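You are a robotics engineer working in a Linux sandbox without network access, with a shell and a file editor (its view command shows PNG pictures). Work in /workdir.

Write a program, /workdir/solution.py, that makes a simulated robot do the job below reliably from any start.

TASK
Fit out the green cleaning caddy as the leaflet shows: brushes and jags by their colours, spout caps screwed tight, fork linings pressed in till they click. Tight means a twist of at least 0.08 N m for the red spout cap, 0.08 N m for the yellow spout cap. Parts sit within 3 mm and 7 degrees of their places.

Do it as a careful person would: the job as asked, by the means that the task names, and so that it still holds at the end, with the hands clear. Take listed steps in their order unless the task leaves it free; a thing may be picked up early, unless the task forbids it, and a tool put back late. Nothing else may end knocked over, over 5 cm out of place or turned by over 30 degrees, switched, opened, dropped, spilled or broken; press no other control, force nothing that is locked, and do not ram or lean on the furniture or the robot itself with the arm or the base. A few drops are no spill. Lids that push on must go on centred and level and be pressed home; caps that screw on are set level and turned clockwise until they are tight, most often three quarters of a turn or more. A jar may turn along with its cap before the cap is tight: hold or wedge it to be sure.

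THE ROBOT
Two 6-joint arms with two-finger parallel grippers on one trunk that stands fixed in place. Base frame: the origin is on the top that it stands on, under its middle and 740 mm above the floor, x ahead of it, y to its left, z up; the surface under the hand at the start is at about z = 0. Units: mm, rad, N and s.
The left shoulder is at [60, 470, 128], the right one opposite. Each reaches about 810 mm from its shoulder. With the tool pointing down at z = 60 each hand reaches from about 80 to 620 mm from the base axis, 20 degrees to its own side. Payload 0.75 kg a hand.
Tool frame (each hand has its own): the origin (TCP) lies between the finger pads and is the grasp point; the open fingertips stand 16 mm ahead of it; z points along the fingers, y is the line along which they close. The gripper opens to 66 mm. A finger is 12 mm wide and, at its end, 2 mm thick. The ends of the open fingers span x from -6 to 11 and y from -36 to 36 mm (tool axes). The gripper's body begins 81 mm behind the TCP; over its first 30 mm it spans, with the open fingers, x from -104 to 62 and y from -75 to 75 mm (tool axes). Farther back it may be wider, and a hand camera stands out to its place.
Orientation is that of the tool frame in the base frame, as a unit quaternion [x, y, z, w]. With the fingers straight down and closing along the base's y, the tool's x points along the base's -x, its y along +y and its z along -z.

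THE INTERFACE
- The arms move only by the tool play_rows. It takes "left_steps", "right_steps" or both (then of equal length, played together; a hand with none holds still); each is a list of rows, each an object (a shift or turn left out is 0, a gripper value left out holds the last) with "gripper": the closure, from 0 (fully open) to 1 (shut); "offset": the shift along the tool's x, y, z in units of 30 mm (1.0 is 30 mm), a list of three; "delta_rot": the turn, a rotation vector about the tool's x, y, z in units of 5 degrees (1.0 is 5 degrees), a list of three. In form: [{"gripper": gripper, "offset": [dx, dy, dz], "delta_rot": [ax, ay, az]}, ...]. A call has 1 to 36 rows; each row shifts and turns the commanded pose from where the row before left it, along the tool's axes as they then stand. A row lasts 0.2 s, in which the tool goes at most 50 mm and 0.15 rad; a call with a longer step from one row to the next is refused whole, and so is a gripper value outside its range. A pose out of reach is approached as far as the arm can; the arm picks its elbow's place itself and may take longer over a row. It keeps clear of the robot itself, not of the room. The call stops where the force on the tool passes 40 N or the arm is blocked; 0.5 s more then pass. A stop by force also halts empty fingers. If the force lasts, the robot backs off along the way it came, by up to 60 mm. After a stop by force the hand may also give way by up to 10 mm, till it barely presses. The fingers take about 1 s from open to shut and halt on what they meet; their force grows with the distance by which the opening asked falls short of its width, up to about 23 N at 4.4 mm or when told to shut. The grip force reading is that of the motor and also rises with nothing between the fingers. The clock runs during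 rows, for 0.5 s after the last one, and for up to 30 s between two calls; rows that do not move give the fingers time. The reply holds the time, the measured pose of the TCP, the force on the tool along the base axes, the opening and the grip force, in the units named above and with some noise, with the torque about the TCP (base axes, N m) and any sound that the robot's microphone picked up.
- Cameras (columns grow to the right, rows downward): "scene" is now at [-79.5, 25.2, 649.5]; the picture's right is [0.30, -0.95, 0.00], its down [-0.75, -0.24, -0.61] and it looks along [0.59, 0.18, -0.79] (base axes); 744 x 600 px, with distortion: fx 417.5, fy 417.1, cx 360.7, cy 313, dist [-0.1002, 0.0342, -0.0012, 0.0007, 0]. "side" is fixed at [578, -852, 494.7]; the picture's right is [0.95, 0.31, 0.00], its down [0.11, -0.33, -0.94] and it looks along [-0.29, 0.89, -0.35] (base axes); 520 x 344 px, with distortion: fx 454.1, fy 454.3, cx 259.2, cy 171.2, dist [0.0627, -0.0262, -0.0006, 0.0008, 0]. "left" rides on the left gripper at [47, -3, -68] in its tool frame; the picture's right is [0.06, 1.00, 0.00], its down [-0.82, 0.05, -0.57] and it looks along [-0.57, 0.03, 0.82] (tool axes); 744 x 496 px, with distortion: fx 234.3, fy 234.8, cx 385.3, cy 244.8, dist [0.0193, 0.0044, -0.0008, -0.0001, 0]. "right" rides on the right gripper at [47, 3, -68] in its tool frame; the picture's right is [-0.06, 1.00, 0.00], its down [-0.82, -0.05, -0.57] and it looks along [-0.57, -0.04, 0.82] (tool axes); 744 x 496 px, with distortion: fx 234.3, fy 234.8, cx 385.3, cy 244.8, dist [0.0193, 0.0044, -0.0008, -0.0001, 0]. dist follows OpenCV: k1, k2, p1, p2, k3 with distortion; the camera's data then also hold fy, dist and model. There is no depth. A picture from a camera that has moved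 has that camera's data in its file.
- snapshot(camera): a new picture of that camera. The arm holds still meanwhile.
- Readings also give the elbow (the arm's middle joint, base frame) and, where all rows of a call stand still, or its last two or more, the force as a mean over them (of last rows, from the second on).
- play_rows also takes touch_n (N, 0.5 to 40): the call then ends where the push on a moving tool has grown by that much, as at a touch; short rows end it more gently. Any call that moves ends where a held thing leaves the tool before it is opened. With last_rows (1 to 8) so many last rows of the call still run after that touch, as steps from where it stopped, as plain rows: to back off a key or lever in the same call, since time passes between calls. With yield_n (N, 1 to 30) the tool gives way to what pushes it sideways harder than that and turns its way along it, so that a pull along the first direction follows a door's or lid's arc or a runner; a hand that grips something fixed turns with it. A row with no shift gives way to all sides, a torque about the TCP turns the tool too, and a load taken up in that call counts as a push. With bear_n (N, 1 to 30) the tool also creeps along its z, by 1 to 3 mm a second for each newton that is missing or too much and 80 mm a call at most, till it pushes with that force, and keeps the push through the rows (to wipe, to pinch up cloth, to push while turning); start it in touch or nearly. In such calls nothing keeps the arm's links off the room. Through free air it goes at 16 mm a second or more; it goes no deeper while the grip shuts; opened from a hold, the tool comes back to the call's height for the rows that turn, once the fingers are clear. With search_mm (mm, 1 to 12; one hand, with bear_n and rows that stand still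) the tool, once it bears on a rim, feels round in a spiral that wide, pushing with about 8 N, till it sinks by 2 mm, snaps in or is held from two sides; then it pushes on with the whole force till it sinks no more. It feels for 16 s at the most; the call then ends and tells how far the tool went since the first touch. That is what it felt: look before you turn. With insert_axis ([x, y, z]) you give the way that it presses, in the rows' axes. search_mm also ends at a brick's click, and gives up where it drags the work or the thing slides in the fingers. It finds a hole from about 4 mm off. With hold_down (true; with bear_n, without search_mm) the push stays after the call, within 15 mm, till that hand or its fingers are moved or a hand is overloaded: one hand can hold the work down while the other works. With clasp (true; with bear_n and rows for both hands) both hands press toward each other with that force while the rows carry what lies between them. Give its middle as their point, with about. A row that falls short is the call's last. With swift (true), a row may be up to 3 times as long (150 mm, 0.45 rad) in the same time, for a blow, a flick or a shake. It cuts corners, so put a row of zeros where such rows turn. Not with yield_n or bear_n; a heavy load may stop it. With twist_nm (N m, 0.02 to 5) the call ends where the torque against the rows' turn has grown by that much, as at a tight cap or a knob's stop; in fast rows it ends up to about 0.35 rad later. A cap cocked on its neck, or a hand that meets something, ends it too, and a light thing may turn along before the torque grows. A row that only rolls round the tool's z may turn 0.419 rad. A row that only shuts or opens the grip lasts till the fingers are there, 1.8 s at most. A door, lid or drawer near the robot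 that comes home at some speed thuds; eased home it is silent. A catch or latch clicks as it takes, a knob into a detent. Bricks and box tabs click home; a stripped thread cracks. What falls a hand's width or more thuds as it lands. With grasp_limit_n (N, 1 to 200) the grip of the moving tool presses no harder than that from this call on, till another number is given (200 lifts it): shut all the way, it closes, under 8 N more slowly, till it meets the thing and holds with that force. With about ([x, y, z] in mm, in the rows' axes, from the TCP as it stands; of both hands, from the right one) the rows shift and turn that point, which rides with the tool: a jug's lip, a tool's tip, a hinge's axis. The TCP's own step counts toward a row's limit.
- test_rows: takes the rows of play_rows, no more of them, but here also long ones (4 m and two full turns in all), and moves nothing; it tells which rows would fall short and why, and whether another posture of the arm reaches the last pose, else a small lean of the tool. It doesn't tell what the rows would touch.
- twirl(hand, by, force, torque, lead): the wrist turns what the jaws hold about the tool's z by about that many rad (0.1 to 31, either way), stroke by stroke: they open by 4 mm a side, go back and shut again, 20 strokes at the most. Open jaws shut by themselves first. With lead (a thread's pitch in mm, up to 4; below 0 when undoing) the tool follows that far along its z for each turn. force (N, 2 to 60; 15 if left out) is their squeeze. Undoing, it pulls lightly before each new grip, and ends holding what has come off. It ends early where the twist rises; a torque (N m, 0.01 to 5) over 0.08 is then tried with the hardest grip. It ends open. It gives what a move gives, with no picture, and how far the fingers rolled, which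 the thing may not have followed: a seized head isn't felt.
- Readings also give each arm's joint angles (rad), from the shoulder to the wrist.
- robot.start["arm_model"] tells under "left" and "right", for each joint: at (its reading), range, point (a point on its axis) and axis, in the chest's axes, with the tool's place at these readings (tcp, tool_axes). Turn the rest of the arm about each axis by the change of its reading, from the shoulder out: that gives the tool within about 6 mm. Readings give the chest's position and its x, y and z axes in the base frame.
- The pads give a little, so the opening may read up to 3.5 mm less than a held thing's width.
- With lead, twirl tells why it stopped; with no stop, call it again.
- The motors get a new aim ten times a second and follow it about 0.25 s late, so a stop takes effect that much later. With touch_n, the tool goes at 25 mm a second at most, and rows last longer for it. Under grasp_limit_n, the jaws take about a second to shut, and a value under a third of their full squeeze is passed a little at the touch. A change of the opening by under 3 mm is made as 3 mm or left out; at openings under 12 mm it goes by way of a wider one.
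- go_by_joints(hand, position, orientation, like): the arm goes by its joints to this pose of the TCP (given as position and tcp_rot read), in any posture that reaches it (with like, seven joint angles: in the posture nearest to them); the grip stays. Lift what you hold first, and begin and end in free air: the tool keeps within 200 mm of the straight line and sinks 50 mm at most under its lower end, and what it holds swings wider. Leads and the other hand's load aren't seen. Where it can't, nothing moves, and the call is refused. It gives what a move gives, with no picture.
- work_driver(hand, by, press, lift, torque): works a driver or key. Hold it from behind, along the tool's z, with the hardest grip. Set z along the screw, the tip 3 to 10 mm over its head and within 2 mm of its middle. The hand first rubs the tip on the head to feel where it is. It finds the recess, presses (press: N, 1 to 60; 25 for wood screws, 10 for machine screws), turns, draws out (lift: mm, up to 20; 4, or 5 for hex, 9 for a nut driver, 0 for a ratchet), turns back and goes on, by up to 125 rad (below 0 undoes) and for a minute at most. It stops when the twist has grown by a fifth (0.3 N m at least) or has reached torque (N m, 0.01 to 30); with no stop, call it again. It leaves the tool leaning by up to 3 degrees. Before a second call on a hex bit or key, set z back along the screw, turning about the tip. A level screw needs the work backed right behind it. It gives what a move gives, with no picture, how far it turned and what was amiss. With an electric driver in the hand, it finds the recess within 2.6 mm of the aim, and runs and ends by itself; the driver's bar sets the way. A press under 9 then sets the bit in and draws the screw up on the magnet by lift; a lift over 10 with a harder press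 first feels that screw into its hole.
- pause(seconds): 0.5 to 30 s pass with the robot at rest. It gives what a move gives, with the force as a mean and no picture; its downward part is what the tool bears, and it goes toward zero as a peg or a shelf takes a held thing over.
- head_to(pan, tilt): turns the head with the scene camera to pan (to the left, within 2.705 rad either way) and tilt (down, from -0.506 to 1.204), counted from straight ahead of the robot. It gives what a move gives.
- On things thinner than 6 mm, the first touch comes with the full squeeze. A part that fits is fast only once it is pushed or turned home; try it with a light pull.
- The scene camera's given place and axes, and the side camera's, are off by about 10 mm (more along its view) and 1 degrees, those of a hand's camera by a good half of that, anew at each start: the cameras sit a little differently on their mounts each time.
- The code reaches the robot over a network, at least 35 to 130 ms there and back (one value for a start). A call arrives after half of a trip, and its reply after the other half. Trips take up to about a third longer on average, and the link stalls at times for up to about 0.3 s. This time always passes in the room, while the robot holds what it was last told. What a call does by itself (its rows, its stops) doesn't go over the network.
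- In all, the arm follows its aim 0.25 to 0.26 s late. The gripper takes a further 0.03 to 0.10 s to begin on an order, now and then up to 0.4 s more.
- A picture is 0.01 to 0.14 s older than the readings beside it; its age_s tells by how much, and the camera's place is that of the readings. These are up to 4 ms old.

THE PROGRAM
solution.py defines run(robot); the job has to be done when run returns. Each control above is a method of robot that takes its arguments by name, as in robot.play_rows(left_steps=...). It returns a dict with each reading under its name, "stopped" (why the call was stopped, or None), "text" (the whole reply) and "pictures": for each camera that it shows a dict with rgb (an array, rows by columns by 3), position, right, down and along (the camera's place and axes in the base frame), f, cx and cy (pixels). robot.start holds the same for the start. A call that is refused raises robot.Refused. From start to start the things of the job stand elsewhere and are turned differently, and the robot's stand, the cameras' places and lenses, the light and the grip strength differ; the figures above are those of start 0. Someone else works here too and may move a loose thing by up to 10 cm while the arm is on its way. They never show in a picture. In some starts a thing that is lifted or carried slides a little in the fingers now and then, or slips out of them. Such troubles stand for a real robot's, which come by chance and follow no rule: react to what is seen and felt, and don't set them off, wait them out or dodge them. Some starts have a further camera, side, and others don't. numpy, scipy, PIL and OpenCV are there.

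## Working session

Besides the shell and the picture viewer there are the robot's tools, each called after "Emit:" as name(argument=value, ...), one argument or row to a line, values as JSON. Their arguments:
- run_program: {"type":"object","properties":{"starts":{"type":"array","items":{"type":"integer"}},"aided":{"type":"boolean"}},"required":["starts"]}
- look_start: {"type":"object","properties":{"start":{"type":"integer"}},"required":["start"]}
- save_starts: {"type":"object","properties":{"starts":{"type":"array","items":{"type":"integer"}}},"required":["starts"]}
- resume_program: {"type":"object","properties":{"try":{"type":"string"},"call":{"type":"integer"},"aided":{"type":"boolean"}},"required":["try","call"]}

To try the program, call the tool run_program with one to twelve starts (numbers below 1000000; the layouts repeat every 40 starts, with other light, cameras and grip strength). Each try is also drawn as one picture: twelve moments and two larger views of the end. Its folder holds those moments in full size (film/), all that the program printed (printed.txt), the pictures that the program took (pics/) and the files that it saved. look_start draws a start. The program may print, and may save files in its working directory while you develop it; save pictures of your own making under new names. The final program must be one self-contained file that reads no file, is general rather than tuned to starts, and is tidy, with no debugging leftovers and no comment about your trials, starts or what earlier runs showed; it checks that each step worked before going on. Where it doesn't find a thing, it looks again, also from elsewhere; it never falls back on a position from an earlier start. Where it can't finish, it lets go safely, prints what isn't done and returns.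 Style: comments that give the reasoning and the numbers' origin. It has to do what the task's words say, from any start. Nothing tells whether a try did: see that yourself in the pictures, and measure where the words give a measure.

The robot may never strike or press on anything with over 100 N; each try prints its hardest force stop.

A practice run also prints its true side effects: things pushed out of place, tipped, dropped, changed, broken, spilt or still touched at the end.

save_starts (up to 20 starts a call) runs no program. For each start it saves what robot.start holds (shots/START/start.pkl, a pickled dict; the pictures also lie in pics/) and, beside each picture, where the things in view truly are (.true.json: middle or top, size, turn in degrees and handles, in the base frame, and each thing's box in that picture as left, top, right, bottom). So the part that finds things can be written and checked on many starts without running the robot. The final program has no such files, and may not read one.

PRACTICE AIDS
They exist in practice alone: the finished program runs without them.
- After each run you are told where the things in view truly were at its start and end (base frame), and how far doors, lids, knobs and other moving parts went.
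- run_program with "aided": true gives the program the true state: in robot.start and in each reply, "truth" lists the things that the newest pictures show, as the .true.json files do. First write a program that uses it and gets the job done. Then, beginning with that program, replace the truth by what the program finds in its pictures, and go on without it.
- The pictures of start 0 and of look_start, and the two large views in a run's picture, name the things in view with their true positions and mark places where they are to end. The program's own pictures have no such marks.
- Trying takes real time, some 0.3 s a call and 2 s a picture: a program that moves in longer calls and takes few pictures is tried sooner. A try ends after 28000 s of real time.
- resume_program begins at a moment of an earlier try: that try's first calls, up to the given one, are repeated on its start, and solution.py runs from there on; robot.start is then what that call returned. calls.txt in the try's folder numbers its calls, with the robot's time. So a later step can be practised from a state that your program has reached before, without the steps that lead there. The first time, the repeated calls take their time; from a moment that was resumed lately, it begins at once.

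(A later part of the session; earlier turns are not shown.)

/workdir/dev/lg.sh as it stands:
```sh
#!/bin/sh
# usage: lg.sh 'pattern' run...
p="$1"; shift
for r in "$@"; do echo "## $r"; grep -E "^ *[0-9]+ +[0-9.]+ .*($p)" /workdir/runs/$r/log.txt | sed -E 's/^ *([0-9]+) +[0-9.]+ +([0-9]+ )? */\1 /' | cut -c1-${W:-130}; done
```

Emit:
run_program(
  starts=[40,44,49,45,55,60,71,77,72],
  aided=true,
)

```text
start 40: the program ran to its end; ended at 305 s after 228 calls; force stops 0; side effects: none; picture: runs/014_start40/film.png
truly, at the start (base frame, mm): caddy fork middle [445.0, 425.0, 85.0], turned -90.0 degrees; caddy fork middle [445.0, 495.0, 85.0], turned -90.0 degrees; three colour tip block middle [227.0, 493.0, 32.0], turned -166.0 degrees; red bore brush middle [455.0, 162.0, 56.0], turned -90.0 degrees; yellow bore brush middle [455.0, 330.0, 56.0], turned -90.0 degrees; blue bore brush middle [455.0, 106.0, 56.0], turned -90.0 degrees; red patch jag middle [455.0, 50.0, 47.0], turned -90.0 degrees; yellow patch jag middle [455.0, 218.0, 47.0], turned -90.0 degrees; blue patch jag middle [455.0, 274.0, 47.0], turned -90.0 degrees; square solvent bottle middle [231.0, -71.0, 55.0], turned -107.0 degrees; square oil bottle middle [475.0, -184.0, 52.0], turned -140.0 degrees; patch tin middle [171.0, 110.0, 21.0], turned 17.0 degrees; wooden rod handle middle [410.0, -205.0, 71.0], turned -90.0 degrees; brass rod guide middle [533.0, -136.0, 15.0], turned -124.0 degrees; orange fork lining middle [455.0, 580.0, 34.0], turned -90.0 degrees; orange fork lining middle [370.0, 580.0, 34.0], turned -90.0 degrees
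truly, at the end (base frame, mm): caddy fork middle [445.0, 425.0, 85.0], turned -90.0 degrees; caddy fork middle [445.0, 495.0, 85.0], turned -90.0 degrees; three colour tip block middle [227.0, 493.0, 32.0], turned -166.0 degrees; red bore brush middle [455.0, 162.0, 56.0], turned -90.0 degrees; yellow bore brush middle [455.0, 330.0, 56.0], turned -90.0 degrees; blue bore brush middle [455.0, 106.0, 56.0], turned -90.0 degrees; red patch jag middle [455.0, 50.0, 47.0], turned -90.0 degrees; yellow patch jag middle [455.0, 218.0, 47.0], turned -90.0 degrees; blue patch jag middle [455.0, 274.0, 47.0], turned -90.0 degrees; square solvent bottle middle [231.0, -71.0, 55.0], turned -107.0 degrees; square oil bottle middle [475.0, -184.0, 52.0], turned -140.0 degrees; patch tin middle [274.0, 163.0, 43.0], turned 124.0 degrees; wooden rod handle middle [410.0, -205.0, 71.0], turned -90.0 degrees; brass rod guide middle [533.0, -137.0, 15.0], turned -119.0 degrees; orange fork lining middle [455.0, 580.0, 34.0], turned -90.0 degrees; orange fork lining middle [370.0, 580.0, 34.0], turned -90.0 degrees
Not done: ['tip block', 'brass guide', 'red jag', 'yellow jag', 'blue jag', 'red brush', 'yellow brush', 'blue brush']

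start 44: the program ran to its end; ended at 615 s after 476 calls; force stops 0; side effects: none; picture: runs/014_start44/film.png
truly, at the start (base frame, mm): caddy fork middle [445.0, 425.0, 85.0], turned -90.0 degrees; caddy fork middle [445.0, 495.0, 85.0], turned -90.0 degrees; three colour tip block middle [327.0, 444.0, 32.0], turned -113.0 degrees; red bore brush middle [455.0, 162.0, 56.0], turned -90.0 degrees; yellow bore brush middle [455.0, 330.0, 56.0], turned -90.0 degrees; blue bore brush middle [455.0, 106.0, 56.0], turned -90.0 degrees; red patch jag middle [455.0, 50.0, 47.0], turned -90.0 degrees; yellow patch jag middle [455.0, 218.0, 47.0], turned -90.0 degrees; blue patch jag middle [455.0, 274.0, 47.0], turned -90.0 degrees; square solvent bottle middle [468.0, -175.0, 55.0], turned -76.0 degrees; square oil bottle middle [527.0, -52.0, 40.0], turned -173.0 degrees; patch tin middle [208.0, -161.0, 27.0], turned 114.0 degrees; wooden rod handle middle [410.0, -205.0, 71.0], turned -90.0 degrees; brass rod guide middle [393.0, -55.0, 27.0], turned 171.0 degrees; orange fork lining middle [475.0, 573.0, 25.0], turned 100.0 degrees; orange fork lining middle [364.0, 559.0, 25.0], turned 86.0 degrees
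truly, at the end (base frame, mm): caddy fork middle [450.0, 421.0, 85.0], turned -90.0 degrees; caddy fork middle [450.0, 491.0, 85.0], turned -90.0 degrees; three colour tip block middle [332.0, 441.0, 32.0], turned -113.0 degrees; red bore brush middle [460.0, 158.0, 56.0], turned -90.0 degrees; yellow bore brush middle [460.0, 326.0, 56.0], turned -90.0 degrees; blue bore brush middle [459.0, 102.0, 56.0], turned -90.0 degrees; red patch jag middle [459.0, 46.0, 47.0], turned -90.0 degrees; yellow patch jag middle [460.0, 214.0, 47.0], turned -90.0 degrees; blue patch jag middle [460.0, 270.0, 47.0], turned -90.0 degrees; square solvent bottle middle [471.0, -179.0, 55.0], turned -76.0 degrees; square oil bottle middle [528.0, -52.0, 40.0], turned -174.0 degrees; patch tin middle [275.0, 161.0, 43.0], turned -72.0 degrees; wooden rod handle middle [413.0, -209.0, 71.0], turned -90.0 degrees; brass rod guide middle [350.0, 235.0, 57.0], turned -154.0 degrees; orange fork lining middle [480.0, 569.0, 25.0], turned 101.0 degrees; orange fork lining middle [369.0, 555.0, 25.0], turned 87.0 degrees
Not done: ['tip block', 'red jag', 'yellow jag', 'blue jag', 'red brush', 'yellow brush', 'blue brush']

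start 49: the program ran to its end; ended at 228 s after 161 calls; force stops 0; side effects: none; picture: runs/014_start49/film.png
truly, at the start (base frame, mm): caddy fork middle [445.0, 425.0, 85.0], turned -90.0 degrees; caddy fork middle [445.0, 495.0, 85.0], turned -90.0 degrees; three colour tip block middle [314.0, 512.0, 32.0], turned -17.0 degrees; red bore brush middle [455.0, 162.0, 56.0], turned -90.0 degrees; yellow bore brush middle [455.0, 330.0, 56.0], turned -90.0 degrees; blue bore brush middle [455.0, 106.0, 56.0], turned -90.0 degrees; red patch jag middle [455.0, 50.0, 47.0], turned -90.0 degrees; yellow patch jag middle [455.0, 218.0, 47.0], turned -90.0 degrees; blue patch jag middle [455.0, 274.0, 47.0], turned -90.0 degrees; square solvent bottle middle [443.0, -14.0, 55.0], turned 71.0 degrees; square oil bottle middle [403.0, -150.0, 52.0], turned 162.0 degrees; patch tin middle [172.0, 67.0, 21.0], turned 54.0 degrees; wooden rod handle middle [410.0, -205.0, 71.0], turned -90.0 degrees; brass rod guide middle [232.0, -42.0, 27.0], turned 38.0 degrees; orange fork lining middle [455.0, 580.0, 34.0], turned -90.0 degrees; orange fork lining middle [370.0, 580.0, 34.0], turned -90.0 degrees
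truly, at the end (base frame, mm): caddy fork middle [445.0, 425.0, 85.0], turned -90.0 degrees; caddy fork middle [445.0, 495.0, 85.0], turned -90.0 degrees; three colour tip block middle [314.0, 512.0, 32.0], turned -17.0 degrees; red bore brush middle [455.0, 162.0, 56.0], turned -90.0 degrees; yellow bore brush middle [455.0, 330.0, 56.0], turned -90.0 degrees; blue bore brush middle [455.0, 106.0, 56.0], turned -90.0 degrees; red patch jag middle [455.0, 50.0, 47.0], turned -90.0 degrees; yellow patch jag middle [455.0, 218.0, 47.0], turned -90.0 degrees; blue patch jag middle [455.0, 274.0, 47.0], turned -90.0 degrees; square solvent bottle middle [443.0, -14.0, 55.0], turned 71.0 degrees; square oil bottle middle [403.0, -150.0, 52.0], turned 162.0 degrees; patch tin middle [273.0, 164.0, 43.0], turned -22.0 degrees; wooden rod handle middle [410.0, -205.0, 71.0], turned -90.0 degrees; brass rod guide middle [352.0, 236.0, 57.0], turned 127.0 degrees; orange fork lining middle [455.0, 580.0, 34.0], turned -90.0 degrees; orange fork lining middle [370.0, 580.0, 34.0], turned -90.0 degrees
Not done: ['tip block', 'red jag', 'yellow jag', 'blue jag', 'red brush', 'yellow brush', 'blue brush']

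start 45: the program ran to its end; ended at 376 s after 278 calls; force stops 0; side effects: none; picture: runs/014_start45/film.png
truly, at the start (base frame, mm): caddy fork middle [445.0, 425.0, 85.0], turned -90.0 degrees; caddy fork middle [445.0, 495.0, 85.0], turned -90.0 degrees; three colour tip block middle [168.0, 181.0, 28.0], turned -114.0 degrees; red bore brush middle [455.0, 162.0, 56.0], turned -90.0 degrees; yellow bore brush middle [455.0, 330.0, 56.0], turned -90.0 degrees; blue bore brush middle [455.0, 106.0, 56.0], turned -90.0 degrees; red patch jag middle [455.0, 50.0, 47.0], turned -90.0 degrees; yellow patch jag middle [455.0, 218.0, 47.0], turned -90.0 degrees; blue patch jag middle [455.0, 274.0, 47.0], turned -90.0 degrees; square solvent bottle middle [442.0, -20.0, 55.0], turned -54.0 degrees; square oil bottle middle [261.0, -75.0, 52.0], turned 44.0 degrees; patch tin middle [167.0, 2.0, 15.0], turned -84.0 degrees; wooden rod handle middle [410.0, -205.0, 71.0], turned -90.0 degrees; brass rod guide middle [369.0, -185.0, 27.0], turned -149.0 degrees; orange fork lining middle [475.0, 592.0, 25.0], turned -48.0 degrees; orange fork lining middle [328.0, 599.0, 25.0], turned 111.0 degrees
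truly, at the end (base frame, mm): caddy fork middle [445.0, 425.0, 85.0], turned -90.0 degrees; caddy fork middle [445.0, 495.0, 85.0], turned -90.0 degrees; three colour tip block middle [168.0, 181.0, 28.0], turned -114.0 degrees; red bore brush middle [455.0, 162.0, 56.0], turned -90.0 degrees; yellow bore brush middle [455.0, 330.0, 56.0], turned -90.0 degrees; blue bore brush middle [455.0, 106.0, 56.0], turned -90.0 degrees; red patch jag middle [455.0, 50.0, 47.0], turned -90.0 degrees; yellow patch jag middle [455.0, 218.0, 47.0], turned -90.0 degrees; blue patch jag middle [455.0, 274.0, 47.0], turned -90.0 degrees; square solvent bottle middle [349.0, 149.0, 61.0], turned 0.0 degrees; square oil bottle middle [280.0, 87.0, 58.0], turned 0.0 degrees; patch tin middle [167.0, 2.0, 15.0], turned -84.0 degrees; wooden rod handle middle [410.0, -205.0, 71.0], turned -90.0 degrees; brass rod guide middle [369.0, -185.0, 27.0], turned -149.0 degrees; orange fork lining middle [475.0, 592.0, 25.0], turned -48.0 degrees; orange fork lining middle [328.0, 599.0, 25.0], turned 111.0 degrees
Not done: ['red cap', 'yellow cap']

start 55: the program ran to its end; ended at 237 s after 198 calls; force stops 0; side effects: none; picture: runs/014_start55/film.png
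truly, at the start (base frame, mm): caddy fork middle [445.0, 425.0, 85.0], turned -90.0 degrees; caddy fork middle [445.0, 495.0, 85.0], turned -90.0 degrees; three colour tip block middle [323.0, 499.0, 32.0], turned 29.0 degrees; red bore brush middle [455.0, 162.0, 56.0], turned -90.0 degrees; yellow bore brush middle [455.0, 330.0, 56.0], turned -90.0 degrees; blue bore brush middle [455.0, 106.0, 56.0], turned -90.0 degrees; red patch jag middle [455.0, 50.0, 47.0], turned -90.0 degrees; yellow patch jag middle [455.0, 218.0, 47.0], turned -90.0 degrees; blue patch jag middle [455.0, 274.0, 47.0], turned -90.0 degrees; square solvent bottle middle [378.0, -36.0, 55.0], turned -33.0 degrees; square oil bottle middle [198.0, -156.0, 52.0], turned 119.0 degrees; patch tin middle [200.0, -78.0, 27.0], turned 128.0 degrees; wooden rod handle middle [410.0, -205.0, 71.0], turned -90.0 degrees; brass rod guide middle [446.0, -46.0, 27.0], turned -28.0 degrees; orange fork lining middle [479.0, 562.0, 25.0], turned 170.0 degrees; orange fork lining middle [370.0, 580.0, 34.0], turned -90.0 degrees
truly, at the end (base frame, mm): caddy fork middle [445.0, 425.0, 85.0], turned -90.0 degrees; caddy fork middle [445.0, 495.0, 85.0], turned -90.0 degrees; three colour tip block middle [323.0, 499.0, 32.0], turned 29.0 degrees; red bore brush middle [455.0, 162.0, 56.0], turned -90.0 degrees; yellow bore brush middle [455.0, 330.0, 56.0], turned -90.0 degrees; blue bore brush middle [455.0, 106.0, 56.0], turned -90.0 degrees; red patch jag middle [455.0, 50.0, 47.0], turned -90.0 degrees; yellow patch jag middle [455.0, 218.0, 47.0], turned -90.0 degrees; blue patch jag middle [455.0, 274.0, 47.0], turned -90.0 degrees; square solvent bottle middle [348.0, 150.0, 61.0], turned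 0.0 degrees; square oil bottle middle [280.0, 88.0, 58.0], turned 0.0 degrees; patch tin middle [200.0, -78.0, 27.0], turned 128.0 degrees; wooden rod handle middle [410.0, -205.0, 71.0], turned -90.0 degrees; brass rod guide middle [446.0, -46.0, 27.0], turned -28.0 degrees; orange fork lining middle [479.0, 562.0, 25.0], turned 170.0 degrees; orange fork lining middle [370.0, 580.0, 34.0], turned -90.0 degrees
Not done: ['red cap', 'yellow cap']

start 60: the program ran to its end; ended at 622 s after 372 calls; force stops 0; side effects: none; picture: runs/014_start60/film.png
truly, at the start (base frame, mm): caddy fork middle [445.0, 525.0, 85.0], turned -90.0 degrees; caddy fork middle [445.0, 595.0, 85.0], turned -90.0 degrees; three colour tip block middle [209.0, 595.0, 32.0], turned -173.0 degrees; red bore brush middle [455.0, 262.0, 56.0], turned -90.0 degrees; yellow bore brush middle [455.0, 430.0, 56.0], turned -90.0 degrees; blue bore brush middle [455.0, 206.0, 56.0], turned -90.0 degrees; red patch jag middle [455.0, 150.0, 47.0], turned -90.0 degrees; yellow patch jag middle [455.0, 318.0, 47.0], turned -90.0 degrees; blue patch jag middle [455.0, 374.0, 47.0], turned -90.0 degrees; square solvent bottle middle [409.0, 36.0, 55.0], turned -5.0 degrees; square oil bottle middle [480.0, -64.0, 52.0], turned 89.0 degrees; patch tin middle [166.0, 143.0, 15.0], turned 2.0 degrees; wooden rod handle middle [410.0, -105.0, 71.0], turned -90.0 degrees; brass rod guide middle [498.0, 56.0, 27.0], turned 179.0 degrees; orange fork lining middle [433.0, 660.0, 25.0], turned 152.0 degrees; orange fork lining middle [370.0, 680.0, 34.0], turned -90.0 degrees
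truly, at the end (base frame, mm): caddy fork middle [445.0, 525.0, 85.0], turned -90.0 degrees; caddy fork middle [445.0, 595.0, 85.0], turned -90.0 degrees; three colour tip block middle [209.0, 595.0, 32.0], turned -173.0 degrees; red bore brush middle [455.0, 262.0, 56.0], turned -90.0 degrees; yellow bore brush middle [455.0, 430.0, 56.0], turned -90.0 degrees; blue bore brush middle [455.0, 206.0, 56.0], turned -90.0 degrees; red patch jag middle [455.0, 150.0, 47.0], turned -90.0 degrees; yellow patch jag middle [455.0, 318.0, 47.0], turned -90.0 degrees; blue patch jag middle [455.0, 374.0, 47.0], turned -90.0 degrees; square solvent bottle middle [348.0, 248.0, 61.0], turned 0.0 degrees; square oil bottle middle [281.0, 185.0, 58.0], turned -89.0 degrees; patch tin middle [166.0, 143.0, 15.0], turned 2.0 degrees; wooden rod handle middle [410.0, -105.0, 71.0], turned -90.0 degrees; brass rod guide middle [498.0, 56.0, 27.0], turned 179.0 degrees; orange fork lining middle [433.0, 660.0, 25.0], turned 152.0 degrees; orange fork lining middle [370.0, 680.0, 34.0], turned -90.0 degrees
Not done: []

start 71: the program ran to its end; ended at 322 s after 293 calls; force stops 0; side effects: caddy fork1 is still touched; picture: runs/014_start71/film.png
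truly, at the start (base frame, mm): caddy fork middle [445.0, 425.0, 85.0], turned -90.0 degrees; caddy fork middle [445.0, 495.0, 85.0], turned -90.0 degrees; three colour tip block middle [297.0, 476.0, 32.0], turned -84.0 degrees; red bore brush middle [455.0, 162.0, 56.0], turned -90.0 degrees; yellow bore brush middle [455.0, 330.0, 56.0], turned -90.0 degrees; blue bore brush middle [455.0, 106.0, 56.0], turned -90.0 degrees; red patch jag middle [455.0, 50.0, 47.0], turned -90.0 degrees; yellow patch jag middle [455.0, 218.0, 47.0], turned -90.0 degrees; blue patch jag middle [455.0, 274.0, 47.0], turned -90.0 degrees; square solvent bottle middle [307.0, -50.0, 55.0], turned -73.0 degrees; square oil bottle middle [237.0, -130.0, 52.0], turned 61.0 degrees; patch tin middle [167.0, -6.0, 15.0], turned 156.0 degrees; wooden rod handle middle [410.0, -205.0, 71.0], turned -90.0 degrees; brass rod guide middle [453.0, -82.0, 27.0], turned -85.0 degrees; orange fork lining middle [475.0, 541.0, 25.0], turned -119.0 degrees; orange fork lining middle [370.0, 580.0, 34.0], turned -90.0 degrees
truly, at the end (base frame, mm): caddy fork middle [310.0, 352.0, 90.0], turned -90.0 degrees; caddy fork middle [307.0, 22.0, 143.0], turned 90.0 degrees; three colour tip block middle [297.0, 476.0, 32.0], turned -84.0 degrees; red bore brush middle [455.0, 162.0, 56.0], turned -90.0 degrees; yellow bore brush middle [455.0, 330.0, 56.0], turned -90.0 degrees; blue bore brush middle [455.0, 106.0, 56.0], turned -90.0 degrees; red patch jag middle [455.0, 50.0, 47.0], turned -90.0 degrees; yellow patch jag middle [455.0, 218.0, 47.0], turned -90.0 degrees; blue patch jag middle [455.0, 274.0, 47.0], turned -90.0 degrees; square solvent bottle middle [307.0, -50.0, 55.0], turned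 -73.0 degrees; square oil bottle middle [237.0, -130.0, 52.0], turned 61.0 degrees; patch tin middle [167.0, -6.0, 15.0], turned 156.0 degrees; wooden rod handle middle [353.0, 295.0, 75.0], turned 10.0 degrees; brass rod guide middle [453.0, -82.0, 27.0], turned -85.0 degrees; orange fork lining middle [370.0, 580.0, 34.0], turned -90.0 degrees; red spout cap middle [386.0, -86.0, 25.0], turned -165.0 degrees
CRASH Setback('there is nowhere to put the fork')

start 77: the program ran to its end; ended at 376 s after 345 calls; force stops 0; side effects: caddy fork1 is still touched; picture: runs/014_start77/film.png
truly, at the start (base frame, mm): caddy fork middle [445.0, 425.0, 85.0], turned -90.0 degrees; caddy fork middle [445.0, 495.0, 85.0], turned -90.0 degrees; three colour tip block middle [263.0, 550.0, 32.0], turned -124.0 degrees; red bore brush middle [455.0, 162.0, 56.0], turned -90.0 degrees; yellow bore brush middle [455.0, 330.0, 56.0], turned -90.0 degrees; blue bore brush middle [455.0, 106.0, 56.0], turned -90.0 degrees; red patch jag middle [455.0, 50.0, 47.0], turned -90.0 degrees; yellow patch jag middle [455.0, 218.0, 47.0], turned -90.0 degrees; blue patch jag middle [455.0, 274.0, 47.0], turned -90.0 degrees; square solvent bottle middle [496.0, -140.0, 55.0], turned -64.0 degrees; square oil bottle middle [538.0, -72.0, 40.0], turned -19.0 degrees; patch tin middle [176.0, 125.0, 22.0], turned 5.0 degrees; wooden rod handle middle [410.0, -205.0, 71.0], turned -90.0 degrees; brass rod guide middle [236.0, -18.0, 27.0], turned 18.0 degrees; orange fork lining middle [455.0, 580.0, 34.0], turned -90.0 degrees; orange fork lining middle [370.0, 580.0, 34.0], turned -90.0 degrees
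truly, at the end (base frame, mm): caddy fork middle [310.0, 352.0, 90.0], turned -90.0 degrees; caddy fork middle [313.0, 28.0, 146.0], turned 90.0 degrees; three colour tip block middle [263.0, 550.0, 32.0], turned -124.0 degrees; red bore brush middle [455.0, 162.0, 56.0], turned -90.0 degrees; yellow bore brush middle [455.0, 330.0, 56.0], turned -90.0 degrees; blue bore brush middle [455.0, 106.0, 56.0], turned -90.0 degrees; red patch jag middle [455.0, 50.0, 47.0], turned -90.0 degrees; yellow patch jag middle [455.0, 218.0, 47.0], turned -90.0 degrees; blue patch jag middle [455.0, 274.0, 47.0], turned -90.0 degrees; square solvent bottle middle [496.0, -140.0, 55.0], turned -64.0 degrees; square oil bottle middle [538.0, -72.0, 40.0], turned -19.0 degrees; patch tin middle [176.0, 125.0, 22.0], turned 5.0 degrees; wooden rod handle middle [352.0, 294.0, 75.0], turned 19.0 degrees; brass rod guide middle [236.0, -18.0, 27.0], turned 18.0 degrees; orange fork lining middle [455.0, 580.0, 34.0], turned -90.0 degrees; orange fork lining middle [370.0, 580.0, 34.0], turned -90.0 degrees
CRASH Setback('there is nowhere to put the fork')

start 72: the program ran to its end; ended at 456 s after 400 calls; force stops 0; side effects: none; picture: runs/014_start72/film.png
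truly, at the start (base frame, mm): caddy fork middle [445.0, 425.0, 85.0], turned -90.0 degrees; caddy fork middle [445.0, 495.0, 85.0], turned -90.0 degrees; three colour tip block middle [335.0, 494.0, 32.0], turned 65.0 degrees; red bore brush middle [455.0, 162.0, 56.0], turned -90.0 degrees; yellow bore brush middle [455.0, 330.0, 56.0], turned -90.0 degrees; blue bore brush middle [455.0, 106.0, 56.0], turned -90.0 degrees; red patch jag middle [455.0, 50.0, 47.0], turned -90.0 degrees; yellow patch jag middle [455.0, 218.0, 47.0], turned -90.0 degrees; blue patch jag middle [455.0, 274.0, 47.0], turned -90.0 degrees; square solvent bottle middle [232.0, -161.0, 55.0], turned -138.0 degrees; square oil bottle middle [467.0, -203.0, 52.0], turned 93.0 degrees; patch tin middle [543.0, -157.0, 15.0], turned 165.0 degrees; wooden rod handle middle [410.0, -205.0, 71.0], turned -90.0 degrees; brass rod guide middle [518.0, -50.0, 15.0], turned 92.0 degrees; orange fork lining middle [455.0, 580.0, 34.0], turned -90.0 degrees; orange fork lining middle [370.0, 580.0, 34.0], turned -90.0 degrees
truly, at the end (base frame, mm): caddy fork middle [311.0, 352.0, 90.0], turned -90.0 degrees; caddy fork middle [310.0, 27.0, 90.0], turned -90.0 degrees; three colour tip block middle [335.0, 494.0, 32.0], turned 65.0 degrees; red bore brush middle [455.0, 162.0, 56.0], turned -90.0 degrees; yellow bore brush middle [455.0, 330.0, 56.0], turned -90.0 degrees; blue bore brush middle [455.0, 106.0, 56.0], turned -90.0 degrees; red patch jag middle [455.0, 50.0, 47.0], turned -90.0 degrees; yellow patch jag middle [455.0, 218.0, 47.0], turned -90.0 degrees; blue patch jag middle [455.0, 274.0, 47.0], turned -90.0 degrees; square solvent bottle middle [232.0, -161.0, 55.0], turned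 -138.0 degrees; square oil bottle middle [467.0, -203.0, 52.0], turned 93.0 degrees; patch tin middle [543.0, -157.0, 15.0], turned 165.0 degrees; wooden rod handle middle [352.0, 294.0, 75.0], turned 18.0 degrees; brass rod guide middle [518.0, -50.0, 15.0], turned 92.0 degrees; orange fork lining middle [310.0, 27.0, 142.0], turned 90.0 degrees; orange fork lining middle [311.0, 352.0, 142.0], turned -91.0 degrees
Not done: []
```

```bash
cd /workdir && W=120 dev/lg.sh '=====|pick|confirm|shut|carry|dipped|landed|search|seated|inspect|SETBACK|CRASH|SHORT' 014_start40 | head -30; W=120 dev/lg.sh '=====|SETBACK|CRASH|SHORT|STOP' 014_start44 014_start49 014_start45 014_start55| grep -v "force on the tool changed"
```

```text
## 014_start40
79 ===== tip block
79 SETBACK the tip block can't be gripped where it lies
79 SETBACK the tip block can't be gripped where it lies
79 SETBACK the tip block can't be gripped where it lies
79 ===== brass guide
79 pick right 9.5 (529.8,-148.8,19.5 t12.4 a77 y-112.6) (0, 0, 11) 28.6 False
83 confirm brass guide 0.76 (533.6,-135.3,11.8 t2.8 a-139 y2.6) lean err 0.6,0.7,-3.2 t0
83 pick right 10.4 (529.4,-138.1,25.2 t14.7 a-54 y119.2) (0, 0, 14) 41.6 False
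88 confirm oil bottle 0.83 (474.7,-184.4,52.2 t0.3 a163 y40.3) err -0.3,-0.4,0.2 t0
88 confirm brass guide 0.74 (533.1,-136.0,12.6 t1.2 a91 y4.0) lean err 0.1,-0.0,-2.4 t0
88 pick right 10.2 (528.3,-139.2,26.2 t15.3 a-51 y127.9) (0, 0, 14) 41.6 False
94 confirm brass guide 0.72 (533.4,-136.7,16.6 t0.8 a117 y-13.2) err 0.4,-0.7,1.6 t0
97 shut 10.4 of 19.6 [-0.2 -0.7 1.4 | -0.3 -0.3 -0.1]
98 SETBACK the fingers did not close on the brass guide as they should
101 pick right 10.8 (531.1,-142.9,22.2 t30.8 a-53 y-53.6) (0, 0, 11) 28.6 False
105 confirm brass guide 0.81 (531.7,-134.8,15.8 t0.2 a61 y-8.4) err -1.3,1.2,0.8 t0
105 pick right 10.0 (529.5,-141.1,21.9 t30.1 a-54 y-54.0) (0, 0, 11) 28.6 False
108 SETBACK the fingers did not get round the brass guide
108 pick right 10.5 (528.3,-149.0,27.5 t14.8 a66 y-114.0) (0, 0, 14) 41.6 False
113 confirm brass guide 0.78 (532.9,-136.4,14.1 t0.5 a-129 y0.7) err -0.1,-0.4,-0.9 t0
113 pick right 11.2 (534.5,-149.1,19.5 t45.4 a117 y117.8) (0, 0, 11) 41.6 False
117 confirm brass guide 0.87 (532.9,-138.2,15.1 t0.6 a39 y22.4) err -0.1,-1.2,0.1 t0
117 pick right 11.4 (534.5,-152.7,25.7 t45.0 a111 y111.4) (0, 0, 14) 28.6 False
120 confirm brass guide 0.85 (533.0,-139.5,15.6 t1.0 a120 y16.4) err -0.0,-2.5,0.6 t0
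120 pick right 10.1 (528.8,-150.7,26.8 t10.8 a46 y-111.3) (0, 0, 14) 41.6 False
125 confirm brass guide 0.75 (532.8,-136.1,13.1 t1.7 a-87 y25.5) lean err -0.2,-0.1,-1.9 t0
125 pick right 10.9 (534.3,-148.9,19.9 t45.3 a116 y116.5) (0, 0, 11) 41.6 False
129 confirm brass guide 0.85 (532.9,-138.4,15.1 t3.4 a115 y32.9) lean err -0.1,-1.4,0.1 t0
129 pick right 10.3 (534.8,-151.2,20.8 t40.6 a121 y120.3) (0, 0, 11) 41.6 False
## 014_start44
74 ===== tip block
74 SETBACK the tip block can't be gripped where it lies
74 SETBACK the tip block can't be gripped where it lies
74 SETBACK the tip block can't be gripped where it lies
74 ===== brass guide
166 ===== patch tin
245 STOP play_rows stopped in row 6 (left hand): it sank and bears again, or is held from two sides; the commanded pose 
256 STOP play_rows stopped in row 6 (left hand): it sank and bears again, or is held from two sides; the commanded pose 
273 STOP play_rows stopped in row 6 (left hand): it sank and bears again, or is held from two sides; the commanded pose 
284 STOP play_rows stopped in row 6 (left hand): it sank and bears again, or is held from two sides; the commanded pose 
298 STOP play_rows stopped in row 6 (left hand): it sank and bears again, or is held from two sides; the commanded pose 
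315 STOP play_rows stopped in row 6 (left hand): it sank and bears again, or is held from two sides; the commanded pose 
330 STOP play_rows stopped in row 6 (left hand): it sank and bears again, or is held from two sides; the commanded pose 
345 STOP play_rows stopped in row 6 (left hand): it sank and bears again, or is held from two sides; the commanded pose 
362 STOP play_rows stopped in row 6 (left hand): it sank and bears again, or is held from two sides; the commanded pose 
365 SETBACK the patch tin does not go in
407 SETBACK there is no clear way
474 ===== red jag
474 ===== yellow jag
474 ===== blue jag
474 ===== red brush
474 ===== yellow brush
474 ===== blue brush
## 014_start49
74 ===== tip block
74 SETBACK the tip block can't be gripped where it lies
74 SETBACK the tip block can't be gripped where it lies
74 SETBACK the tip block can't be gripped where it lies
74 ===== brass guide
121 ===== patch tin
159 ===== red jag
159 ===== yellow jag
159 ===== blue jag
159 ===== red brush
159 ===== yellow brush
159 ===== blue brush
## 014_start45
74 ===== solvent bottle
111 SETBACK the solvent bottle does not sit in its place
145 ===== oil bottle
179 ===== red cap
203 SETBACK the fingers did not close on the red cap as they should
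222 SETBACK the fingers did not close on the red cap as they should
238 SETBACK the fingers did not close on the red cap as they should
241 ===== yellow cap
276 SETBACK the yellow cap can't be gripped where it lies
276 SETBACK the yellow cap can't be gripped where it lies
276 SETBACK the yellow cap can't be gripped where it lies
## 014_start55
74 ===== solvent bottle
109 ===== oil bottle
123 SETBACK the fingers did not close on the oil bottle as they should
196 ===== red cap
196 SETBACK the red cap can't be gripped where it lies
196 SETBACK the red cap can't be gripped where it lies
196 SETBACK the red cap can't be gripped where it lies
196 ===== yellow cap
196 SETBACK the yellow cap can't be gripped where it lies
196 SETBACK the yellow cap can't be gripped where it lies
196 SETBACK the yellow cap can't be gripped where it lies
```

```bash
cd /workdir; ls; ls src dev runs; wc -l src/*.py; cat dev/only.json
```

```text
dev
pics
runs
shots
solution.py
src
start0
dev:
__pycache__
bundle.py
cache
cache.py
cad2.py
caddy.pkl
caddy.py
cal5.py
cal6.pkl
cal6.py
cal7.py
cols.pkl
cols.py
cols2.py
core.py
d1.py
d1s.sh
d2.py
d3.py
d4.py
dump.py
ed.py
ex.py
f0.txt
fing.pkl
fing2.py
fing3.py
fingers.py
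fr.pkl
fr.py
fr2.py
fr3.py
fr4.py
fr5.py
fx.py
g1.py
g2.py
g3.py
g4.py
g5.py
g6.py
g7.py
hooks.py
kin0.py
kin1.pkl
kin1.py
lg.sh
live.py
mont.py
only.json
plot.py
probe.py
r3.py
rec.py
shapes.py
shapes2.py
shapes3.py
solution_live.py
t1.py
t2.py
tab.py
tr.py
tr2.py
tr3.py
v26.pkl
v8.py
viz.py
vw.py
x1.py
x1a.py
xl.py

runs:
002_start1
004_start0
005_start0
005_start4
005_start8
006_start0
006_start4
007_start4
008_start14
008_start8
009_start13
009_start26
009_start30
010_start13
010_start30
011_start12
011_start13
011_start16
011_start17
011_start27
011_start3
011_start30
011_start38
012_start0
012_start15
012_start20
012_start31
012_start32
012_start37
012_start4
012_start5
012_start9
013_start0
013_start1
013_start2
014_start40
014_start44
014_start45
014_start49
014_start55
014_start60
014_start71
014_start72
014_start77

src:
10_geometry.py
20_kinematics.py
30_pictures.py
40_hand.py
45_models.py
47_kinds.py
50_arms.py
55_survey.py
60_world.py
70_planning.py
80_bench.py
90_job.py
   305 src/10_geometry.py
    82 src/20_kinematics.py
   284 src/30_pictures.py
    42 src/40_hand.py
   107 src/45_models.py
   133 src/47_kinds.py
   222 src/50_arms.py
   105 src/55_survey.py
   277 src/60_world.py
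   276 src/70_planning.py
   143 src/80_bench.py
   229 src/90_job.py
  2205 total
{"40":["block","guide","tin","jag","brush"],"44":["block","guide","tin","jag","brush"],"49":["block","guide","tin","jag","brush"],
"45":["bottle","cap"],"55":["bottle","cap"],"60":["bottle","cap"],
"71":["handle","fork","lining"],"77":["handle","fork","lining"],"72":["handle","fork","lining"]}
```

```bash
cd /workdir; cat src/90_job.py
```

```text
# ======================================================================================
# The job
# ======================================================================================

class Job(Bench):
    HOVER = 9.0  # how far over its place's rim a part waits while the camera checks it
    # The holes leave about 0.5 mm of play, and the pictures err by about as much.
    ASIDES = [np.zeros(3)] * 2 + [radius * rot_z(2.4 * k)[:3, 0] for k, radius in enumerate(np.linspace(0.7, 1.8, 8))]

    def __init__(self, robot):
        super().__init__(robot)
        self.fitted = {}  # the part in each finished place, by the place's name

    def goal(self, place):
        return (self.fitted[place.host].pose if place.host else self.world.caddy) @ place.pose

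    # ---- taking a part and putting it down

    def take(self, part, plan):
        """Stands off the part until a picture from there leaves the plan as it is, then grips and lifts it."""
        pick, seen = None, False
        for _ in range(6):
            pick = plan.pick(pick)
            if pick is None:
                return None
            arm = pick.arm
            note("pick", arm.hand, "%.1f" % pick.cost, pose_text(pick.tool), pick.grasp.pinch.point, pick.opening, pick.twisted)  # DEV
            off, turned = apart(arm.tool, backed_off(pick.tool))
            if seen and off < 10 and turned < 12 * DEG and abs(arm.width - pick.opening) < 4:
                break
            if arm.width > pick.opening + 2:
                arm.open_to(pick.opening)
            self.go(arm, backed_off(pick.tool))
            if arm.width < pick.opening - 2:
                arm.open_to(pick.opening)
            seen = self.world.confirm(part, self.look(arm, [part]))
            if not seen:
                raise Setback(f"the {part.kind.name} is no longer where it was")
        plan.shunned.append(pick.tool)
        on_part = inv(part.pose) @ pick.tool
        arm.line(backed_off(pick.tool))
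        reply = arm.approach(pick.tool, touch_n=10)
        note("  at part", vtext(unstep(inv(pick.tool) @ arm.tool)))  # DEV
        expected = part.pose
        if apart(arm.tool, pick.tool)[0] > 4 or not self.world.confirm(part, self.look(arm, [part])):
            raise Setback(f"the fingers did not get round the {part.kind.name}")
        target = part.kind.spun_like(part.pose, expected) @ on_part
        note("  shifted", vtext(unstep(inv(pick.tool) @ target)))  # DEV
        if apart(target, pick.tool)[0] > 6:
            raise Setback(f"the {part.kind.name} has moved")
        arm.settle(nudged(pick.tool, np.r_[target[:3, 3] - pick.tool[:3, 3], 0, 0, 0]), 0.9, tries=2)
        self.grip(arm, part, pick)
        return arm

    def grip(self, arm, part, pick):
        pinch, pose = pick.grasp.pinch, part.kind.spun_like(part.pose, pick.tool @ inv(pick.grasp.tool))
        lift = self.world.sunk(part) + 18
        arm.open_to(0)
        part.views = []
        note("  shut %.1f of %.1f" % (arm.width, pinch.width), vtext(unstep(inv(pose) @ arm.tool @ inv(pick.grasp.tool))))  # DEV
        if not -3.5 < arm.width - pinch.width < 2.5:
            arm.open_to(pick.opening)
            raise Setback(f"the fingers did not close on the {part.kind.name} as they should")
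        # The pads draw the part to the middle between them and square it with their faces.
        grip = inv(arm.tool) @ pose
        point, line = apply(grip, pinch.point), grip[:3, :3] @ pinch.axis
        square = swing(line, EY * np.sign(line[1]))
        arm.held, arm.pinch, part.pose = part, pinch, None
        arm.grip = shift(*point * (1, 0, 1)) @ turn(square) @ shift(*-point) @ grip
        arm.line(raised(arm.tool, lift), 8, learn=0)
        self.check_hold(arm)

    def let_go(self, arm):
        """Opens the fingers with the arm relaxed, so that it doesn't spring, and backs off."""
        part, here = arm.held, arm.tool
        arm.anchor()
        arm.open_to(arm.pinch.width + Plan.RELEASE)
        part.pose, part.lean, part.views, arm.held = here @ arm.grip, LOOSE, [], None
        note("  released", vtext(unstep(inv(here) @ arm.tool)))  # DEV
        arm.line(backed_off(here), 10)

    def put_down(self, arm, pose):
        part = arm.held
        self.go(arm, raised(pose, 20) @ inv(arm.grip))
        self.look(arm)
        hanging = arm.tool @ arm.grip
        arm.approach(raised(part.kind.spun_like(pose, hanging), -1) @ inv(arm.grip), touch_n=6)
        self.check_hold(arm)
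        self.let_go(arm)
        self.world.confirm(part, self.look(arm, [part]))

    # ---- fitting a part

    def shortfall(self, arm, place):
        """The held part's shift and turn away from its place."""
        held = arm.tool @ arm.grip
        return difference(held, place.kind.spun_like(self.goal(place), held))

    def sight_place(self, arm, place):
        """The tool's pose with the held part in its place, from a fresh picture of both."""
        view = self.look(arm)
        if place.host:
            self.world.refit_seated(self.fitted[place.host], view)
        return place.kind.spun_like(self.goal(place), arm.tool @ arm.grip) @ inv(arm.grip)

    def insert(self, arm, place, pose):
        """Lowers the held part into its place. Where it lands on the rim, it rises and tries a little aside."""
        self.go(arm, raised(pose, place.depth + self.HOVER) @ inv(arm.grip))
        correction, arm.sounds = np.zeros(3), ""
        for attempt, aside in enumerate(self.ASIDES):
            target = shift(*correction + aside) @ self.sight_place(arm, place)
            arm.line(raised(target, place.depth + 5), 4)
            arm.dip(arm.grip[:3, 3], apply(target, arm.grip[:3, 3]) + place.depth * EZ, 4, touch_n=5)
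            note("  dipped", attempt, vtext(self.shortfall(arm, place)), arm.force)  # DEV
            if self.shortfall(arm, place)[2] < place.depth - 1.5:
                arm.line(raised(target, -2), 2, learn=0, touch_n=6)
            self.check_hold(arm)
            note("  landed", vtext(self.shortfall(arm, place)), arm.force)  # DEV
            entered = self.shortfall(arm, place)[2] < place.depth - 4
            if self.shortfall(arm, place)[2] > 1.5 and (entered or attempt and not place.kind.sockets):
                reply = arm.press(6, **{} if place.kind.sockets else {"search_mm": 3})  # a slender part would swing in the fingers
                note("  search", vtext(self.shortfall(arm, place)), reply["stopped"])  # DEV
            if arm.adrift:
                arm.anchor()
            self.check_hold(arm)
            self.sight_place(arm, place)
            off = self.shortfall(arm, place)
            note("  seated", vtext(off), arm.force)  # DEV
            if off[2] < (place.depth - 4 if place.fix == "screw" else 5) and np.linalg.norm(off[3:5]) < 7 * DEG:
                return
            # One picture tells little about depth; but on the rim, the foot's height is known.
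            sight = unit(self.goal(place)[:3, 3] + off[:3] - (arm.tool @ arm.mount)[:3, 3])
            if abs(off[2] - place.depth) < 3:
                correction = (correction + sight * (1, 1, 0) * (off[2] - place.depth) / min(sight[2], -0.6)) / 2
            arm.line(raised(arm.tool, place.depth + self.HOVER - off[2]), 5, learn=0)
            self.check_hold(arm)
        raise Setback(f"the {place.name} does not go in")

    def screw_on(self, arm, place):
        for _ in range(3):
            reply = arm.call("twirl", hand=arm.hand, by=12.0, force=15, torque=0.18, lead=3.0)
            arm.adrift = True
            note("  twirl", vtext(self.shortfall(arm, place)), [l for l in reply["text"].split("\n") if not l.startswith(("left_", "right_", "chest", "head"))], reply["left_ft_torque"], arm.width)  # DEV
            if reply["stopped"]:
                break

    def click_home(self, arm, place):
        for force in (18, 25, 30):
            if "snap" not in arm.sounds:
                arm.press(force)
                note("  click", force, vtext(self.shortfall(arm, place)), arm.force, arm.sounds)  # DEV

    def inspect(self, part, place, view):
        """Whether the picture has the part in its place."""
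        goal = place.kind.spun_like(self.goal(place), part.pose)
        match = self.world.rate(part, [view], goal, LOOSE, (8, 6, 4, 3), 250)
        off = difference(match.pose, goal)
        note("  inspect %.2f" % match.score, vtext(off), show(part, match))  # DEV
        part.pose = match.pose
        return match.score > FOUND - 0.08 and np.linalg.norm(off[:3]) < (9 if place.fix == "screw" else 5) and np.linalg.norm(off[3:5]) < 5 * DEG

    def advance(self, part, place):
        """Moves the part one step on: to a free spot or into its place. Tells if it is there now."""
        if part.pose is None:
            self.find(part)
        plan = Plan(self.world, self.arms, part, place, self.goal(place))
        plan.shunned = part.shunned
        arm = self.take(part, plan)
        if arm is None:
            raise Setback(f"the {part.kind.name} can't be gripped where it lies")
        part.shunned = []
        pose, there = plan.destination(arm, Grasp(inv(arm.grip), arm.pinch))
        note("carry", there, pose_text(pose), pose_text(pose @ inv(arm.grip)))  # DEV
        if not there:
            self.put_down(arm, pose)
            return False
        self.insert(arm, place, pose)
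        if place.fix == "screw":
            self.screw_on(arm, place)
        if place.fix == "click":
            self.click_home(arm, place)
        self.let_go(arm)
        if self.inspect(part, place, self.look(arm, [part])):
            return True
        raise Setback(f"the {place.name} does not sit in its place")

    def recover(self):
        """After a setback: the hands back off, and put down what they hold."""
        for arm in self.arms.values():
            if arm.held:
                arm.held.pose = arm.tool @ arm.grip
                plan = Plan(self.world, self.arms, arm.held)
                arm.held.pose = None
                self.put_down(arm, plan.destination(arm, Grasp(inv(arm.grip), arm.pinch))[0])
            elif gripper(round(arm.width)).gaps(arm.tool[None], self.world.obstacles(), 15)[0] < 12:
                arm.anchor()
                arm.line(backed_off(arm.tool), 10)

    def fill(self, place):
        spare = [part for part in self.world.parts if part.kind is place.kind and not part.place]
        part = min(spare, key=lambda part: np.inf if part.pose is None else np.linalg.norm(part.middle - self.goal(place)[:3, 3]))
        setbacks = 0
        for _ in range(12):
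            try:
                if setbacks:
                    self.recover()
                if self.advance(part, place):
                    part.place, self.fitted[place.name] = place, part
                    return
            except Setback as setback:
                note("SETBACK", setback)  # DEV
                setbacks += 1
                if setbacks == 3:
                    break
        self.recover()

    def run(self):
        self.survey()
        for place in chosen_places(self.world.places):
            note("=====", place.name)  # DEV
            if place.host is None or place.host in self.fitted:
                self.fill(place)
        for arm in self.arms.values():
            self.rest(arm)
        print("Not done:", [place.name for place in chosen_places(self.world.places) if place.name not in self.fitted])


def run(robot):
    Job(robot).run()
```

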